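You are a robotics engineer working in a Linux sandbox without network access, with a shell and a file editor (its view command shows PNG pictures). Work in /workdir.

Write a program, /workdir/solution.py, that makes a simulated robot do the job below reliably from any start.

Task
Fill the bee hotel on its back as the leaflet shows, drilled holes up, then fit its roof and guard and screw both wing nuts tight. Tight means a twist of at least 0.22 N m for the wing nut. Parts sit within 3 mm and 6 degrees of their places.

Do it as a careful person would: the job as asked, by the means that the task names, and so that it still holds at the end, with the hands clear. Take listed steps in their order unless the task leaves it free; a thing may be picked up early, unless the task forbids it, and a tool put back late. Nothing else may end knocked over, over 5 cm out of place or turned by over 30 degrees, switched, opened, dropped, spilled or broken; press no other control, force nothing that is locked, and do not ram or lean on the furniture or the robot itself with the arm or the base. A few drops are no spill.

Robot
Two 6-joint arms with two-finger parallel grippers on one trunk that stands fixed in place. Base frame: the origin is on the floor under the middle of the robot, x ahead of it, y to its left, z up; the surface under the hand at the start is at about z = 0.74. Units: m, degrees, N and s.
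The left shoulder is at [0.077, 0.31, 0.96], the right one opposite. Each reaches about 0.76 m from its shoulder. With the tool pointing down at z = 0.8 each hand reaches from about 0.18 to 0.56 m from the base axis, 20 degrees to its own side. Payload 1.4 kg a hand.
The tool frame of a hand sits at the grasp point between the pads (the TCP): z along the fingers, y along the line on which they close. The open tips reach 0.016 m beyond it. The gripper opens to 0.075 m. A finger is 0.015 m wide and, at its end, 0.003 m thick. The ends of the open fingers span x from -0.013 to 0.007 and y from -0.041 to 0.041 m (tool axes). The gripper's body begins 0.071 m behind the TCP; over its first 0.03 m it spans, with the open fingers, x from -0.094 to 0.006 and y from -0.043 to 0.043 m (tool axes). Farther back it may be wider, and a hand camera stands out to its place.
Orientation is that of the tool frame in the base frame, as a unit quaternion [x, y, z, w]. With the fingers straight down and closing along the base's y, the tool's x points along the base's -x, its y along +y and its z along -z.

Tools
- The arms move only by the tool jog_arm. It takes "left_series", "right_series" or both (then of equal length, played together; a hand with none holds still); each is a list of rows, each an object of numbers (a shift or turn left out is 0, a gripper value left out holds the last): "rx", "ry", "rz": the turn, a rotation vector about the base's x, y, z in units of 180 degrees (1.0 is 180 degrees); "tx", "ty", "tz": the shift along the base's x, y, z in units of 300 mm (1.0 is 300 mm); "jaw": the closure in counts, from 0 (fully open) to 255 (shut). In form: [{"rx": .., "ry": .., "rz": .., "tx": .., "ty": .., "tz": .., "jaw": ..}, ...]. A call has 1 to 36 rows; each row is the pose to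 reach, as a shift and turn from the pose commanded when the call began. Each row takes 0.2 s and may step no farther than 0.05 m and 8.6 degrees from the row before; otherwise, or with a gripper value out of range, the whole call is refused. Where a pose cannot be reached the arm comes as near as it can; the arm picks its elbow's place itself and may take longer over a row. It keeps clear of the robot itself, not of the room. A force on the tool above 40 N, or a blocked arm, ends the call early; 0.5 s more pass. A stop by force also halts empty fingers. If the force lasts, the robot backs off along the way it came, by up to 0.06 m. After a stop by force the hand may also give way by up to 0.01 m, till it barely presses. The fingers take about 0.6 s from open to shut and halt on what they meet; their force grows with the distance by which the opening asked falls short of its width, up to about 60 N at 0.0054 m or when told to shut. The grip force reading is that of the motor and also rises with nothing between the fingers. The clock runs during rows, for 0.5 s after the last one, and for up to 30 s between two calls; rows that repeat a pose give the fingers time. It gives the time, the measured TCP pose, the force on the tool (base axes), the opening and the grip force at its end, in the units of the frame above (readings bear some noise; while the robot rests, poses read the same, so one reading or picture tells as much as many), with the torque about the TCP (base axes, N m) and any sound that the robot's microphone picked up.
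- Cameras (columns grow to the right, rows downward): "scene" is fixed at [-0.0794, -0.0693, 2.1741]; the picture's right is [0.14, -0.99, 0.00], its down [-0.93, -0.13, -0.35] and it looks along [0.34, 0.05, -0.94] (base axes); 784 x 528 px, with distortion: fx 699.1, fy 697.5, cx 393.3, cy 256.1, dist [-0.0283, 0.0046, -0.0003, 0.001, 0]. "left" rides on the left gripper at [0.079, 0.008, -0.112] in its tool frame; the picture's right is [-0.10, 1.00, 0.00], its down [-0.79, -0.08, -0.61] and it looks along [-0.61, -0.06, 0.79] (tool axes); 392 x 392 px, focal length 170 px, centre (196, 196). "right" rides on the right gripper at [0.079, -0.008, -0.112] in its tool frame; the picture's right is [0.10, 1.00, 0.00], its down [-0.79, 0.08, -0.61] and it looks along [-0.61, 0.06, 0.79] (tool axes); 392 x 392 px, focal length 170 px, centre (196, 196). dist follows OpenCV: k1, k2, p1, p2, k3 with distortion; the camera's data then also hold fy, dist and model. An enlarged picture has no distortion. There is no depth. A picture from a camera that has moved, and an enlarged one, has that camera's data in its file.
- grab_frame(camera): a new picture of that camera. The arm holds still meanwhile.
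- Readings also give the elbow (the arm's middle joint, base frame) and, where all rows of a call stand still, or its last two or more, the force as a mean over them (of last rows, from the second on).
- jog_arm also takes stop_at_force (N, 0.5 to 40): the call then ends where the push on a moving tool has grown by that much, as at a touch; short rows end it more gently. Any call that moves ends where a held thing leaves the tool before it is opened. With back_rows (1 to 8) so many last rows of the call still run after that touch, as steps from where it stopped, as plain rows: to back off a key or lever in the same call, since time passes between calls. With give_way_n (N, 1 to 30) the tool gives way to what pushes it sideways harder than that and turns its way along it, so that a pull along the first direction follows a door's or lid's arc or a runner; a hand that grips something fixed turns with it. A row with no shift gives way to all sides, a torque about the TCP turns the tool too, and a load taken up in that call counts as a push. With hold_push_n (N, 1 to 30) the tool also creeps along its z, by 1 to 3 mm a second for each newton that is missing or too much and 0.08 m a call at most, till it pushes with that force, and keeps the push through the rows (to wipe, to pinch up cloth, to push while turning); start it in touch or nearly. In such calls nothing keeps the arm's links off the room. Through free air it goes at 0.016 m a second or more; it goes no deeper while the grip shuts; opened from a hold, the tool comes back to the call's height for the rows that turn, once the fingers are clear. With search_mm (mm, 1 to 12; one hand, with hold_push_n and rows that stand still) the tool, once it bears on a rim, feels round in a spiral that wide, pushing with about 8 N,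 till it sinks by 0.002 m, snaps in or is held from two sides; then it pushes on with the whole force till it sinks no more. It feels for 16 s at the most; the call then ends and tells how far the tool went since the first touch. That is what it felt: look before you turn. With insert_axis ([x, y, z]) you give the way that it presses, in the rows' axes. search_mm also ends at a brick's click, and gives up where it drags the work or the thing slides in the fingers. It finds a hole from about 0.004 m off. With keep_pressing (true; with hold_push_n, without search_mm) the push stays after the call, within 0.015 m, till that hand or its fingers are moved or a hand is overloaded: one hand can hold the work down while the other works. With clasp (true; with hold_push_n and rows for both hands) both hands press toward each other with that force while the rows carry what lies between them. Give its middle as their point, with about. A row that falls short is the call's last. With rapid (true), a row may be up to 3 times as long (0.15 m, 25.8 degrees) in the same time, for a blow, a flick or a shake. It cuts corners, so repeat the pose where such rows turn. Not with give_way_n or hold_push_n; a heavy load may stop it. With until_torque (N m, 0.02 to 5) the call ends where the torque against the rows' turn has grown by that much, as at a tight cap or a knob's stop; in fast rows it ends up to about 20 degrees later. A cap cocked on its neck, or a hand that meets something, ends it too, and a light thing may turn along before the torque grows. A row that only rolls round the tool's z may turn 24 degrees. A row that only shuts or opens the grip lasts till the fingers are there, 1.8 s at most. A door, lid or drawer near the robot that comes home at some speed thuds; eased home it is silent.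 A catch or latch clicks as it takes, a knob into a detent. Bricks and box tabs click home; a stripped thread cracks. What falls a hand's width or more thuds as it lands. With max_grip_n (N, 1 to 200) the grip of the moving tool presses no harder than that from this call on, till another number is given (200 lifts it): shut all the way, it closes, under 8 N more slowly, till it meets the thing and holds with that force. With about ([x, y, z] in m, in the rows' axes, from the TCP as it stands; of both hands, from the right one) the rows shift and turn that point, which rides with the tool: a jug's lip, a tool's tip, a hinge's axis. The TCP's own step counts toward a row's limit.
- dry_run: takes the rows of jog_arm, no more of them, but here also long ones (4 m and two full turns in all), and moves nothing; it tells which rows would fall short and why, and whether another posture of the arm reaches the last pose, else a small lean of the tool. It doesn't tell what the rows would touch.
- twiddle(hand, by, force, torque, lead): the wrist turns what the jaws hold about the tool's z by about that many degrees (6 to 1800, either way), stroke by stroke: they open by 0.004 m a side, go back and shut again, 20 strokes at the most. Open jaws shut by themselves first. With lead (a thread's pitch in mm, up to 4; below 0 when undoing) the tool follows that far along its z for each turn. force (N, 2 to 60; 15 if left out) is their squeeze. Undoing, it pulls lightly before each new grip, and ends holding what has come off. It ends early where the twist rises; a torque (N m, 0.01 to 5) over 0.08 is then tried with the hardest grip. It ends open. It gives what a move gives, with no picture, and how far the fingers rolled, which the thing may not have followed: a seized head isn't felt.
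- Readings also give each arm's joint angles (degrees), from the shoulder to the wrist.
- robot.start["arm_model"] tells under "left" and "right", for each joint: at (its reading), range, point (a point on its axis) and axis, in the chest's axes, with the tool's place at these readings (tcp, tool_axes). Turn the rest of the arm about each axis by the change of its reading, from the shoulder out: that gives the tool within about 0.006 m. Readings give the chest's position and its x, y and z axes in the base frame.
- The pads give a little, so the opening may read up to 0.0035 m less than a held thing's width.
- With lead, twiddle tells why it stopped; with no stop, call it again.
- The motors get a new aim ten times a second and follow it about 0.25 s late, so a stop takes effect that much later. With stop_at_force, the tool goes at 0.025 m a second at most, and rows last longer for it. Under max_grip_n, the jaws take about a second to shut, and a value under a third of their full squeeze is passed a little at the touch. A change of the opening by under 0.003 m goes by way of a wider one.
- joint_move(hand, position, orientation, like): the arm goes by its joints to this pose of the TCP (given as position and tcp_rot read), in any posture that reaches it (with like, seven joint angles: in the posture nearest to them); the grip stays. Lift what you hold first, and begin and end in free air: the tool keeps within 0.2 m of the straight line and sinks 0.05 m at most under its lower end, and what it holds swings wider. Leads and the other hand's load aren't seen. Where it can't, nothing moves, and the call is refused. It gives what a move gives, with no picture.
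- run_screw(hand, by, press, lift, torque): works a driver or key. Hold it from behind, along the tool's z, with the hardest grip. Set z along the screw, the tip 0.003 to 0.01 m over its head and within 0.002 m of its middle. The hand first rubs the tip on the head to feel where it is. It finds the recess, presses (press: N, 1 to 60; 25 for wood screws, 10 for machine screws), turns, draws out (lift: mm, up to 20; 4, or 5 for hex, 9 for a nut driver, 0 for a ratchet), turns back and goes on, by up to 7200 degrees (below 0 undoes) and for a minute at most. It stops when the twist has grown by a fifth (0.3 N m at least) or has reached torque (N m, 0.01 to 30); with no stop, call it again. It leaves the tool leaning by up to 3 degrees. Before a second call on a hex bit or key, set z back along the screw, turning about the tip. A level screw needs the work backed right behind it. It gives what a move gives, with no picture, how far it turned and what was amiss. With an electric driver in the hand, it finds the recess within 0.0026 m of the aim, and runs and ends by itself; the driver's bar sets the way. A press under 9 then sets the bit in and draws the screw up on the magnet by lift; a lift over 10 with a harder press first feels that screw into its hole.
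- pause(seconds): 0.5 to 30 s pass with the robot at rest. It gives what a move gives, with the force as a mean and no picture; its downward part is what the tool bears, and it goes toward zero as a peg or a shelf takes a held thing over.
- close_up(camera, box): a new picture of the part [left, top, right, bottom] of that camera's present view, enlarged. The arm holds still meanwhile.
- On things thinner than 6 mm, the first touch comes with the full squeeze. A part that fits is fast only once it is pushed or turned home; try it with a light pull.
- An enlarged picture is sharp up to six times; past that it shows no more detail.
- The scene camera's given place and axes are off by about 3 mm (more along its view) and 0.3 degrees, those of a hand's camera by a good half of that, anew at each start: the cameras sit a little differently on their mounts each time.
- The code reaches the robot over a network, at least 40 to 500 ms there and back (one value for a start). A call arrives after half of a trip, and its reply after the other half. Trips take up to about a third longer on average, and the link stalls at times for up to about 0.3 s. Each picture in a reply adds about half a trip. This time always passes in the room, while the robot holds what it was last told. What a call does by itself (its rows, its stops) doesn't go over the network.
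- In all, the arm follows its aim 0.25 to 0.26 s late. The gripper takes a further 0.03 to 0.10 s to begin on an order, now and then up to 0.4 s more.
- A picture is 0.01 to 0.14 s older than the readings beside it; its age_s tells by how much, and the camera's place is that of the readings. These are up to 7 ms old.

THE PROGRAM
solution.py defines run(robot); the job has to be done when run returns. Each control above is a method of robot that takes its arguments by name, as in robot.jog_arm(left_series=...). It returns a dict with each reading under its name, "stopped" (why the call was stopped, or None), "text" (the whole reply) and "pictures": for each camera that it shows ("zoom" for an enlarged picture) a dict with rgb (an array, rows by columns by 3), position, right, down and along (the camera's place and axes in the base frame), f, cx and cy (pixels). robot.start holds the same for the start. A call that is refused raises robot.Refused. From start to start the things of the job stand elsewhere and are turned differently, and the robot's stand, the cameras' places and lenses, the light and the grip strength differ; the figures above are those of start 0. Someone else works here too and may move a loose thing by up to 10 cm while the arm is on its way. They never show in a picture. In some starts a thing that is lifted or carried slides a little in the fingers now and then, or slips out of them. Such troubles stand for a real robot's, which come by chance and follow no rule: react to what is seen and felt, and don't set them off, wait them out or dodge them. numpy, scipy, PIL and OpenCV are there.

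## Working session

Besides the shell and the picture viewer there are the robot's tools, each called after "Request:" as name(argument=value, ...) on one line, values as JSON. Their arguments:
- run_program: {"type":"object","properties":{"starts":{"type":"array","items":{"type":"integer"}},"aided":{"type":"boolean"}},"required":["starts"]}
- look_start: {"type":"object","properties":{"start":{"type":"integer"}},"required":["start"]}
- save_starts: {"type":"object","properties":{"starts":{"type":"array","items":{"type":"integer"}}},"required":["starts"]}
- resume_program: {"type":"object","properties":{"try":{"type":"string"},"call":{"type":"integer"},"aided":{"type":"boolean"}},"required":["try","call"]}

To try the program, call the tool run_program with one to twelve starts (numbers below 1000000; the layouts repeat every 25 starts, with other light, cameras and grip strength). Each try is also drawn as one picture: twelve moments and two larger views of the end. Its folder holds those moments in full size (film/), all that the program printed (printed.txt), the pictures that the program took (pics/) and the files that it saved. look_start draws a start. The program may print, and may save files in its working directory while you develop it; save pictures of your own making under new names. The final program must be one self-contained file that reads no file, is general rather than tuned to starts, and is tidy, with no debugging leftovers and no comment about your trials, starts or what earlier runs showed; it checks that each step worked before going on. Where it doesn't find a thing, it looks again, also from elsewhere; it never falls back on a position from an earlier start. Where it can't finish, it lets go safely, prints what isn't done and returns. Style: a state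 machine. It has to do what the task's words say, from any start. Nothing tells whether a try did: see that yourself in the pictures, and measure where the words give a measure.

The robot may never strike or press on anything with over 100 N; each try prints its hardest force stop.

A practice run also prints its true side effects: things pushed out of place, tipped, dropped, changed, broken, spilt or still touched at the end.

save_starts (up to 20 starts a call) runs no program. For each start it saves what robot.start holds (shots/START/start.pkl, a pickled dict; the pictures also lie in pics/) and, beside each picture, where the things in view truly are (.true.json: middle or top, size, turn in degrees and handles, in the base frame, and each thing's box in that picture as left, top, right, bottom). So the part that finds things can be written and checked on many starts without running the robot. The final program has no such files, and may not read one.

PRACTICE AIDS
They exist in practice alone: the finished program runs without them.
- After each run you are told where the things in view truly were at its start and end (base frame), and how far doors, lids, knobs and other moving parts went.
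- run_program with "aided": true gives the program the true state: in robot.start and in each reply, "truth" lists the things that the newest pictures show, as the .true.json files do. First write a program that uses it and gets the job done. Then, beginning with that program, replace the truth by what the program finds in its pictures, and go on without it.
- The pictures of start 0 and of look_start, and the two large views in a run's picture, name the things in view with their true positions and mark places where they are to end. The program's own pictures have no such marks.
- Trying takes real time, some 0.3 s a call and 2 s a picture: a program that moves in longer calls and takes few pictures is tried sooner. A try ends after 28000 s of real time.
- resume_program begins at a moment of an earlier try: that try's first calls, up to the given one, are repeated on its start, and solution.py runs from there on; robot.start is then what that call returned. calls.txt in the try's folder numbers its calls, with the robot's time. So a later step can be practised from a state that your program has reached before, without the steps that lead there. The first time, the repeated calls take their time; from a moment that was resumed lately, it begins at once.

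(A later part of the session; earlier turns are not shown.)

```bash
cd /workdir; ls; ls src exp v; wc -l src/*.py exp/*.py
```

```text
exp
pics
runs
shots
solution.py
src
start0
t1.py
v
exp:
__pycache__
ana.py
case_id.py
dev.py
drv.py
guard_id.py
ident.py
lab.py
nut_id.py
oldcam.py
rec.py
roof_id.py
t10.py
t11.py
t12.py
t13.py
t14.py
t15.py
t16.py
t17.py
t18.py
t19.py
t2.py
t3.py
t4.py
t5.py
t6.py
t7.py
t8.py
t9.py

src:
__pycache__
arm.py
calib.py
cam.py
find.py
fit.py
geom.py
kin.py
plan.py
shape.py
things.py

v:
Cs.pkl
Cs2.pkl
Cs3.pkl
a.png
b.png
big_0.pkl
big_10.pkl
big_26.pkl
big_30.pkl
big_33.pkl
big_36.pkl
big_4.pkl
big_52.pkl
big_56.pkl
big_59.pkl
big_7.pkl
big_78.pkl
cal_0.pkl
cal_10.pkl
cal_26.pkl
cal_30.pkl
cal_33.pkl
cal_36.pkl
cal_4.pkl
cal_52.pkl
cal_56.pkl
cal_59.pkl
cal_7.pkl
cal_78.pkl
found_0.pkl
found_10.pkl
found_26.pkl
found_30.pkl
found_33.pkl
found_36.pkl
found_4.pkl
found_52.pkl
found_56.pkl
found_59.pkl
found_7.pkl
found_78.pkl
sight.pkl
state.pkl
state2.pkl
survey_0.pkl
survey_10.pkl
survey_26.pkl
survey_30.pkl
survey_33.pkl
survey_36.pkl
survey_4.pkl
survey_52.pkl
survey_56.pkl
survey_59.pkl
survey_7.pkl
survey_78.pkl
  124 src/arm.py
   56 src/calib.py
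   77 src/cam.py
  182 src/find.py
  115 src/fit.py
  116 src/geom.py
   64 src/kin.py
   79 src/plan.py
  117 src/shape.py
  203 src/things.py
   27 exp/ana.py
   29 exp/case_id.py
   20 exp/dev.py
   55 exp/drv.py
   22 exp/guard_id.py
  119 exp/ident.py
   65 exp/lab.py
   30 exp/nut_id.py
   42 exp/oldcam.py
   17 exp/rec.py
   24 exp/roof_id.py
    8 exp/t10.py
   19 exp/t11.py
   39 exp/t12.py
   15 exp/t13.py
   10 exp/t14.py
   17 exp/t15.py
   10 exp/t16.py
   24 exp/t17.py
   33 exp/t18.py
   52 exp/t19.py
    8 exp/t2.py
   20 exp/t3.py
   38 exp/t4.py
   15 exp/t5.py
    4 exp/t6.py
   26 exp/t7.py
   23 exp/t8.py
   23 exp/t9.py
 1967 total
```

```bash
cd /workdir; cat src/geom.py src/kin.py src/shape.py src/things.py
```

```text
import math
import numpy as np
import cv2

X, Y, Z = np.eye(3)


def vec(*a):
    return np.array(a, float)


def unit(v):
    v = np.asarray(v, float)
    return v / max(np.linalg.norm(v), 1e-12)


def norm(v):
    return float(np.linalg.norm(v))


def cross(a, b):
    return np.array([a[1] * b[2] - a[2] * b[1], a[2] * b[0] - a[0] * b[2], a[0] * b[1] - a[1] * b[0]])


def wrap(angle, period=360.0):
    return (angle + period / 2) % period - period / 2


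def rot(v):
    """Rotation matrix of a rotation vector in radians."""
    return cv2.Rodrigues(np.array(v, float))[0]


def turn(axis, degrees):
    return rot(unit(axis) * math.radians(degrees))


def rotvec(R):
    s = vec(R[2, 1] - R[1, 2], R[0, 2] - R[2, 0], R[1, 0] - R[0, 1]) / 2
    n, c = norm(s), (np.trace(R) - 1) / 2
    if c < -0.99:
        return cv2.Rodrigues(np.ascontiguousarray(R))[0].ravel()
    return s * (math.atan2(n, c) / n) if n > 1e-12 else s


def angle_between(a, b):
    return math.degrees(math.atan2(norm(cross(a, b)), float(np.dot(a, b))))


def heading(v):
    return math.degrees(math.atan2(v[1], v[0]))


def pose(R=None, p=None):
    T = np.eye(4)
    if R is not None:
        T[:3, :3] = R
    if p is not None:
        T[:3, 3] = p
    return T


def inv(T):
    return pose(T[:3, :3].T, -T[:3, :3].T @ T[:3, 3])


def apply(T, points):
    return np.asarray(points, float) @ T[:3, :3].T + T[:3, 3]


def shifted(T, d):
    return pose(T[:3, :3], T[:3, 3] + d)


def turned(T, R, about):
    return pose(R @ T[:3, :3], about + R @ (T[:3, 3] - about))


def nudged(T, d):
    """T shifted by d[:3] and turned about its own origin by d[3:], both in the outer frame."""
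    return pose(rot(d[3:]) @ T[:3, :3], T[:3, 3] + d[:3])


def difference(A, B):
    """The nudge that takes B to A."""
    return np.concatenate([A[:3, 3] - B[:3, 3], rotvec(A[:3, :3] @ B[:3, :3].T)])


def between(A, B, s):
    return nudged(A, difference(B, A) * s)


def orthonormal(M):
    U, _, Vt = np.linalg.svd(M)
    return U @ Vt


def quat_matrix(q):
    x, y, z, w = unit(q)
    return np.array([[1 - 2 * (y * y + z * z), 2 * (x * y - z * w), 2 * (x * z + y * w)],
                     [2 * (x * y + z * w), 1 - 2 * (x * x + z * z), 2 * (y * z - x * w)],
                     [2 * (x * z - y * w), 2 * (y * z + x * w), 1 - 2 * (x * x + y * y)]])


def matrix_quat(R):
    v = rotvec(R)
    a = norm(v)
    return np.append(unit(v) * math.sin(a / 2), math.cos(a / 2))


DOWN = np.diag([-1.0, 1.0, -1.0])


def tool_axes(azimuth, lean, roll=0.0):
    """Fingers lean by `lean` from straight down toward `azimuth`; `roll` turns the hand about them."""
    return turn(Z, azimuth) @ turn(Y, -lean) @ turn(Z, roll) @ DOWN
from geom import *

ARM_BASE = {"left": vec(0.06, 0.3, 0.96), "right": vec(0.06, -0.3, 0.96)}
MIRROR = {"left": -1.0, "right": 1.0}
JOINT_LOW = vec(-148, -88, 2, -88, 2, -118)
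JOINT_HIGH = vec(173, 118, 175, 88, 178, 118)
JOINT_HOME = vec(0, 0, 90, 90, 90, 0)
JOINT_POINTS = np.array([[0, 0, 0], [0.02, 0, 0], [0.02, 0, 0.264], [0.265, 0, 0.324], [0.265, 0, 0.25],
                         [0.265, 0, 0.2147]])
TCP_HOME = vec(0.221, 0, 0.0837)
UPPER_ARM, FOREARM, FOREARM_BEND = 0.264, math.hypot(0.245, 0.06), math.degrees(math.atan2(0.06, 0.245))


def chain(side, q):
    """Tool pose, joint points and joint axes at the joint angles q (degrees)."""
    m = MIRROR[side]
    axes = np.array([[0, 0, m], [0, 1, 0], [0, 1, 0], [0, 1, 0], [-m, 0, 0], [0, 0, -m]], float)
    R, t = np.eye(3), ARM_BASE[side].copy()
    P, A = np.zeros((6, 3)), np.zeros((6, 3))
    for j in range(6):
        P[j], A[j] = R @ JOINT_POINTS[j] + t, R @ axes[j]
        R = R @ rot(axes[j] * math.radians(q[j] - JOINT_HOME[j]))
        t = P[j] - R @ JOINT_POINTS[j]
    return pose(R @ DOWN, R @ TCP_HOME + t), P, A


def forward(side, q):
    return chain(side, q)[0]


def jacobian(side, q):
    """Tool shift (m) and turn (rad) per radian of each joint."""
    T, P, A = chain(side, q)
    return np.vstack([np.cross(A, T[:3, 3] - P).T, A.T])


def inverse(side, T):
    """Joint angles for a tool pose with the elbow up, or None when it is too far."""
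    m = MIRROR[side]
    x, z = T[:3, 0], T[:3, 2]
    w = T[:3, 3] - 0.044 * x - 0.1663 * z - ARM_BASE[side]
    a = math.atan2(w[1], w[0])
    ca, sa = math.cos(a), math.sin(a)
    z_out, z_side = z[0] * ca + z[1] * sa, z[1] * ca - z[0] * sa
    lean = math.atan2(z_out, -z[2])
    r = math.hypot(w[0], w[1]) - 0.074 * math.sin(lean) - 0.02
    h = w[2] + 0.074 * math.cos(lean)
    c = (r * r + h * h - UPPER_ARM ** 2 - FOREARM ** 2) / (2 * UPPER_ARM * FOREARM)
    if abs(c) >= 1:
        return None
    bend = math.acos(c)
    q2 = math.degrees(math.atan2(r, h) - math.atan2(FOREARM * math.sin(bend), UPPER_ARM + FOREARM * c))
    q3 = math.degrees(bend) + FOREARM_BEND
    ahead = vec(ca * math.cos(lean), sa * math.cos(lean), math.sin(lean))
    q6 = math.degrees(math.atan2(float(cross(-ahead, x) @ z), float(-ahead @ x)))
    return vec(m * math.degrees(a), q2, q3, 270 - math.degrees(lean) - 90 - q2 - q3,
               90 - m * math.degrees(math.asin(np.clip(z_side, -1, 1))), m * q6)


def joint_margin(q):
    """Degrees left to the nearest joint limit or to the stretched elbow."""
    if q is None:
        return -90.0
    return float(min(np.min(q - JOINT_LOW), np.min(JOINT_HIGH - q), (q[2] - FOREARM_BEND - 8) / 2))
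from geom import *
from scipy.spatial import ConvexHull


class Shape:
    """The model of a thing: convex solids that hide and collide, and the edges that show in a picture."""

    def __init__(self, spacing=0.004):
        self.spacing = spacing
        self.hulls, self.barrels, self.starts = [], [], []
        self.planes = np.zeros((0, 4))
        self.points, self.tangents = np.zeros((0, 3)), np.zeros((0, 3))
        self.middle, self.radius = np.zeros(3), 0.0

    def _steps(self, length, least=2):
        n = max(least, int(length / self.spacing + 0.37))
        return (np.arange(n) + 0.5) / n

    def _add(self, points, tangents):
        self.points = np.vstack([self.points, points])
        self.tangents = np.vstack([self.tangents, np.broadcast_to(tangents, np.shape(points))])

    def line(self, a, b):
        a, b = np.array(a, float), np.array(b, float)
        self._add(a + np.outer(self._steps(norm(b - a)), b - a), unit(b - a))

    def path(self, corners, z):
        for a, b in zip(corners, corners[1:]):
            self.line((*a, z), (*b, z))

    def ring(self, x, y, z, radius):
        a = self._steps(2 * math.pi * radius, 10) * 2 * math.pi
        c, s = np.cos(a), np.sin(a)
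        self._add(np.stack([x + radius * c, y + radius * s, np.full_like(a, z)], 1), np.stack([-s, c, 0 * a], 1))

    def plate(self, outline, half):
        """The edges of a flat piece whose outline is given in x and z."""
        for (xa, za), (xb, zb) in zip(outline, outline[1:] + outline[:1]):
            self.line((xa, -half, za), (xa, half, za))
            for y in (-half, half):
                self.line((xa, y, za), (xb, y, zb))

    def solid(self, corners):
        self.hulls.append(np.array(corners, float))
        planes = ConvexHull(self.hulls[-1]).equations
        self.starts.append(len(self.planes))
        self.planes = np.vstack([self.planes, planes[np.unique(np.round(planes, 5), axis=0, return_index=True)[1]]])
        self.corners = np.vstack(self.hulls)
        self.middle = (self.corners.min(0) + self.corners.max(0)) / 2
        self.radius = float(np.linalg.norm(self.corners - self.middle, axis=1).max())

    def prism(self, outline, z0, z1, edges=True):
        self.solid([(x, y, z) for x, y in outline for z in (z0, z1)])
        if edges:
            for z in (z0, z1):
                self.path(list(outline) + [outline[0]], z)
            for x, y in outline:
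                self.line((x, y, z0), (x, y, z1))

    def box(self, x0, x1, y0, y1, z0, z1, edges=True):
        self.prism([(x0, y0), (x1, y0), (x1, y1), (x0, y1)], z0, z1, edges)

    def cylinder(self, x, y, radius, z0, z1):
        sides = 16 if radius > 0.0085 else 8
        self.prism([(x + radius * math.cos(a), y + radius * math.sin(a))
                    for a in np.arange(sides) * 2 * math.pi / sides], z0, z1, False)
        self.barrels.append((x, y, radius, z0 + (z1 - z0) * self._steps(z1 - z0)))

    def edges(self, eye):
        """Edge points and their directions as seen from the eye, in the thing's own frame."""
        points, tangents = [self.points], [self.tangents]
        for x, y, radius, heights in self.barrels:
            toward = math.atan2(eye[1] - y, eye[0] - x)
            half = math.acos(min(1.0, radius / max(math.hypot(eye[0] - x, eye[1] - y), 1e-9)))
            for a in (toward - half, toward + half):
                points.append(np.stack([np.full_like(heights, x + radius * math.cos(a)),
                                        np.full_like(heights, y + radius * math.sin(a)), heights], 1))
                tangents.append(np.tile(Z, (len(heights), 1)))
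        return np.vstack(points), np.vstack(tangents)

    def distance(self, points):
        """Lower bound of each point's distance to the thing, below zero inside it."""
        return np.maximum.reduceat(self.planes[:, :3] @ points.T + self.planes[:, 3:], self.starts).min(0)

    def entry(self, eye, points, grow=0.0):
        """Where each line of sight first enters the thing: 0 at the eye, 1 at the point, inf if never."""
        at_eye = (self.planes[:, :3] @ eye + self.planes[:, 3] - grow)[:, None].astype(np.float32)
        slope = (self.planes[:, :3] @ (points - eye).T).astype(np.float32)
        slope[slope == 0] = 1e-12
        t = -at_eye / slope
        enter = np.maximum.reduceat(np.where(slope < 0, t, 0), self.starts)
        leave = np.minimum.reduceat(np.where(slope > 0, t, np.inf), self.starts)
        return np.where(enter < leave, enter, np.inf).min(0)


class Body:
    """A shape at a pose."""

    def __init__(self, shape, T):
        self.shape, self.T = shape, T

    @property
    def middle(self):
        return apply(self.T, self.shape.middle)

    @property
    def corners(self):
        return apply(self.T, self.shape.corners)

    def local(self, points):
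        return (points - self.T[:3, 3]) @ self.T[:3, :3]

    def distance(self, points):
        return self.shape.distance(self.local(points))

    def hides(self, eye, points, grow):
        return self.shape.entry(self.local(eye), self.local(points), grow) < 1
from shape import *
import functools

TABLE, TRAY = 0.74, 0.748
LENGTH = 0.058
RIM, FLOOR, PEG_TOP, STUD_TOP, STUD_X = 0.072, 0.012, 0.038, 0.094, 0.0786
CANE_PEGS = [(-0.0365 + i * 0.0212, -0.031 + j * 0.0135) for j in (1, -1) for i in (1, 0, -1)]
TUBE_PEGS = [(0.0365 + i * 0.016, 0.031 + j * 0.01325) for j in (1, -1) for i in (1, -1)]
LUG_TOP, LEDGE = 0.0587, 0.0055
GUARD_PLATE = 0.007
TRAY_HALF = (0.16, 0.15)
TABLE_FRONT, TABLE_LEFT, TABLE_RIGHT = -0.207, 0.368, -0.962


def case_shape():
    s = Shape(0.005)
    outer, inner, groove, half = (0.085, 0.074), (0.0691, 0.0583), (0.0741, 0.0632), 0.0046
    s.box(-outer[0], outer[0], -outer[1], outer[1], 0, FLOOR, False)
    for a in (-1, 1):
        s.box(a * groove[0], a * outer[0], -outer[1], outer[1], 0, RIM, False)
        s.box(-outer[0], outer[0], a * groove[1], a * outer[1], 0, RIM, False)
        for b in (-1, 1):
            s.box(a * inner[0], a * outer[0], b * half, b * outer[1], 0, RIM, False)
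            s.box(a * half, a * outer[0], b * inner[1], b * outer[1], 0, RIM, False)
            s.path([(a * x, b * y) for x, y in ((groove[0], 0), (groove[0], half), (inner[0], half), inner,
                                                (half, inner[1]), (half, groove[1]), (0, groove[1]))], RIM)
            s.line((a * outer[0], b * outer[1], 0), (a * outer[0], b * outer[1], RIM))
            s.line((a * inner[0], b * half, FLOOR), (a * inner[0], b * half, RIM))
            s.line((a * half, b * inner[1], FLOOR), (a * half, b * inner[1], RIM))
        s.cylinder(a * STUD_X, 0, 0.0029, RIM, STUD_TOP)
        s.prism([(a * 0.017, 0.074), (a * 0.027, 0.074), (a * 0.028, 0.083), (a * 0.0117, 0.083)], 0, LUG_TOP, False)
    for pegs, radius in ((CANE_PEGS, 0.0047), (TUBE_PEGS, 0.0082)):
        for x, y in pegs:
            s.cylinder(x, y, radius, FLOOR, PEG_TOP - 0.0008)
            s.ring(x, y, PEG_TOP, radius - 0.0009)
    s.box(0.0353, 0.0377, -inner[1], -0.005, FLOOR, 0.032, False)
    for z in (0, RIM):
        s.path([(a * outer[0], b * outer[1]) for a, b in ((1, 1), (-1, 1), (-1, -1), (1, -1), (1, 1))], z)
    return s


def divider_shape(half, notch_up):
    s, t, n = Shape(), 0.0039, 0.0047
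    edge, root, back = (LENGTH, LENGTH - 0.0292, 0) if notch_up else (0, 0.0292, LENGTH)
    outline = [(-half, back), (half, back), (half, edge), (n, edge), (n, root), (-n, root), (-n, edge), (-half, edge)]
    s.plate(outline, t)
    s.box(-half, half, -t, t, root, back, False)
    for a in (-1, 1):
        s.box(a * n, a * half, -t, t, 0, LENGTH, False)
    return s


def pipe_shape(radius, bore):
    s = Shape(0.003)
    s.cylinder(0, 0, radius, 0, LENGTH)
    for z, inward in ((0, 0.0005), (LENGTH, -0.0005)):
        s.ring(0, 0, z + inward, radius - 0.0002)
        s.ring(0, 0, z, bore)
    return s


def block_shape():
    s = Shape()
    s.box(-0.0144, 0.0144, -0.0254, 0.0254, 0, LENGTH)
    return s


def log_shape():
    s = Shape()
    s.cylinder(0, 0, 0.025, 0, LENGTH)
    for z in (0.0003, LENGTH - 0.0003):
        s.ring(0, 0, z, 0.0248)
    return s


ROOF_FOOT, ROOF_APEX, ROOF_BOARD, ROOF_TOP = 0.0868, 0.0461, 0.0092, 0.0865


def roof_shape():
    s = Shape(0.005)
    s.prism([(-ROOF_FOOT, 0), (ROOF_FOOT, 0), (0, ROOF_APEX)], 0, 0.06)
    s.prism([(-0.0103, 0), (-0.0157, -0.009), (0.0157, -0.009), (0.0103, 0)], 0, 0.06)
    out = unit([ROOF_APEX, ROOF_FOOT])
    end = vec(0.0983, ROOF_APEX * (1 - 0.0983 / ROOF_FOOT))
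    for a in (-1, 1):
        s.prism([(0, ROOF_APEX), end * (a, 1), (end + out * ROOF_BOARD) * (a, 1),
                 (0, ROOF_APEX + ROOF_BOARD / out[1])], 0, ROOF_TOP)
    return s


def guard_shape():
    s = Shape(0.005)
    outer, inner, bar = (0.0868, 0.0719), (0.0712, 0.0602), 0.009
    for z in (0, GUARD_PLATE):
        s.path([(a * outer[0], b * outer[1]) for a, b in ((1, 1), (-1, 1), (-1, -1), (1, -1), (1, 1))], z)
        for b in (-1, 1):
            s.path([(a * inner[0], b * y) for a, y in ((1, bar), (-1, bar), (-1, inner[1]), (1, inner[1]), (1, bar))], z)
    for a in (-1, 1):
        s.box(a * inner[0], a * outer[0], -outer[1], outer[1], 0, GUARD_PLATE, False)
        s.box(-outer[0], outer[0], a * inner[1], a * outer[1], 0, GUARD_PLATE, False)
        s.ring(a * STUD_X, 0, GUARD_PLATE, 0.0035)
    s.box(-outer[0], outer[0], -bar, bar, 0, GUARD_PLATE, False)
    s.box(-0.0287, 0.0287, -0.0056, 0.0056, GUARD_PLATE, 0.0223)
    return s


def nut_shape():
    s = Shape(0.002)
    s.cylinder(0, 0, 0.0072, 0, 0.0115)
    for z in (0, 0.0115):
        s.ring(0, 0, z, 0.0071)
        s.ring(0, 0, z, 0.0036)
    for a in (-1, 1):
        wing = [(a * x, z) for x, z in ((0.0072, 0.0028), (0.0119, 0.0043), (0.0177, 0.0127), (0.0162, 0.0203),
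                                        (0.0114, 0.0203), (0.0072, 0.0115))]
        s.plate(wing, 0.0016)
        s.solid([(x, y, z) for x, z in wing for y in (-0.0016, 0.0016)])
    return s


def tray_shape():
    s = Shape(0.006)
    s.box(-TRAY_HALF[0], TRAY_HALF[0], -TRAY_HALF[1], TRAY_HALF[1], 0, TRAY - TABLE)
    for x, radius, row in ((-0.119, 0.004, np.arange(-0.121, 0.12, 0.048)), (-0.053, 0.007, np.arange(-0.063, 0.12, 0.058))):
        for y in row:
            s.cylinder(x, y, radius, 0.008, 0.018)
            s.ring(x, y, 0.018, radius)
    for x in (0.08, 0.135):
        for y in (0.01, 0.09):
            s.box(x - 0.011, x + 0.011, y - 0.009, y + 0.009, 0.008, 0.018, False)
    s.path([(0.25, TABLE_LEFT), (TABLE_FRONT, TABLE_LEFT), (TABLE_FRONT, -0.3)], 0)
    return s


def board_shape():
    s = Shape(0.006)
    s.box(-TRAY_HALF[0], TRAY_HALF[0], -TRAY_HALF[1], TRAY_HALF[1], 0, TRAY - TABLE)
    for y in (-0.047, 0.113):
        s.box(-0.103, -0.001, y - 0.005, y + 0.005, 0.008, 0.017)
    for x in (-0.103, -0.025):
        s.cylinder(x, -0.113, 0.002, 0.008, 0.018)
    return s


def leaflet_shape():
    s = Shape(0.008)
    s.solid([(x, y, z) for x, z in ((0, 0), (0.149, 0.26), (0.17, 0)) for y in (-0.21, 0.21)])
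    s.line((0, -0.21, 0.003), (0, 0.21, 0.003))
    for y in (-0.21, 0.21):
        s.line((0, y, 0.003), (0.149, y, 0.26))
    return s


FINGER = ((0.016, -0.005, 0.0045, 0.0022), (-0.015, -0.029, 0.007, 0.0068), (-0.06, -0.08, 0.009, 0.024))


@functools.lru_cache(None)
def hand_shape(gap_mm):
    """The fingers, each a thin tip on a thick root, and the gripper's body, in the tool frame."""
    s = Shape()
    for side in (-1, 1):
        for pair in zip(FINGER, FINGER[1:]):
            s.solid([(x, side * (gap_mm / 2000 + y), z) for z, x0, x1, thick in pair for x in (x0, x1) for y in (0, thick)])
    s.box(-0.094, 0.009, -0.06, 0.06, -0.2, -0.061, False)
    return s


UPRIGHT, LYING, ON_EDGE = np.eye(3), turn(Y, 90), turn(X, 90)


class Kind:
    """A sort of thing. A posture is a way in which it rests, the turns about the vertical that look different,
    and the height of its outline. The tint is its redness and yellowness beside the table's."""

    def __init__(self, name, shape, count, postures, tint=None):
        self.name, self.shape, self.count, self.postures, self.tint = name, shape, count, postures, tint

    def resting(self, R, x, y, support):
        """Its pose when it rests, turned by R, with its middle over (x, y)."""
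        middle = R @ self.shape.middle
        return pose(R, vec(x - middle[0], y - middle[1], support - (self.shape.corners @ R[2]).min()))


def round_postures(radius):
    return [(UPRIGHT, [0], LENGTH), (LYING, HALF_TURN, 1.2 * radius)]


HALF_TURN = range(0, 180, 12)
DIVIDER_POSTURES = [(UPRIGHT, range(0, 180, 3), LENGTH)]
CASE = Kind("case", case_shape(), 1, [(UPRIGHT, range(0, 360, 6), RIM)], (0.1, -0.02))
BENCH = Kind("tray", tray_shape(), 1, [(UPRIGHT, np.arange(-6, 6.1, 0.75), 0.004)])
BOARD = Kind("parts board", board_shape(), 1, [(UPRIGHT, np.arange(-15, 15.1, 1.5), 0.008)])
LEAFLET = Kind("leaflet", leaflet_shape(), 1, [(UPRIGHT, np.arange(-25, 25.1, 1), 0.003)], (-0.1, -0.1))
LONG_DIVIDER = Kind("long divider", divider_shape(0.0735, True), 1, DIVIDER_POSTURES)
SHORT_DIVIDER = Kind("short divider", divider_shape(0.0625, False), 1, DIVIDER_POSTURES)
CANE = Kind("bamboo cane", pipe_shape(0.009, 0.0054), 6, round_postures(0.009), (0.01, 0.2))
TUBE = Kind("nesting tube", pipe_shape(0.012, 0.0089), 4, round_postures(0.012), (0.08, 0.07))
BLOCK = Kind("drilled block", block_shape(), 2,
             [(UPRIGHT, HALF_TURN, LENGTH), (LYING, HALF_TURN, 0.029), (ON_EDGE, HALF_TURN, 0.051)])
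LOG = Kind("birch log", log_shape(), 1, round_postures(0.025))
ROOF = Kind("roof", roof_shape(), 1, [(UPRIGHT, range(0, 360, 4), ROOF_TOP)], (-0.3, 0.0))
GUARD = Kind("guard", guard_shape(), 1, [(UPRIGHT, range(0, 180, 4), GUARD_PLATE)], (-0.3, 0.0))
NUT = Kind("wing nut", nut_shape(), 2, [(UPRIGHT, HALF_TURN, 0.014), (turn(X, 107), range(0, 360, 15), 0.009)], (0.03, 0.25))
```

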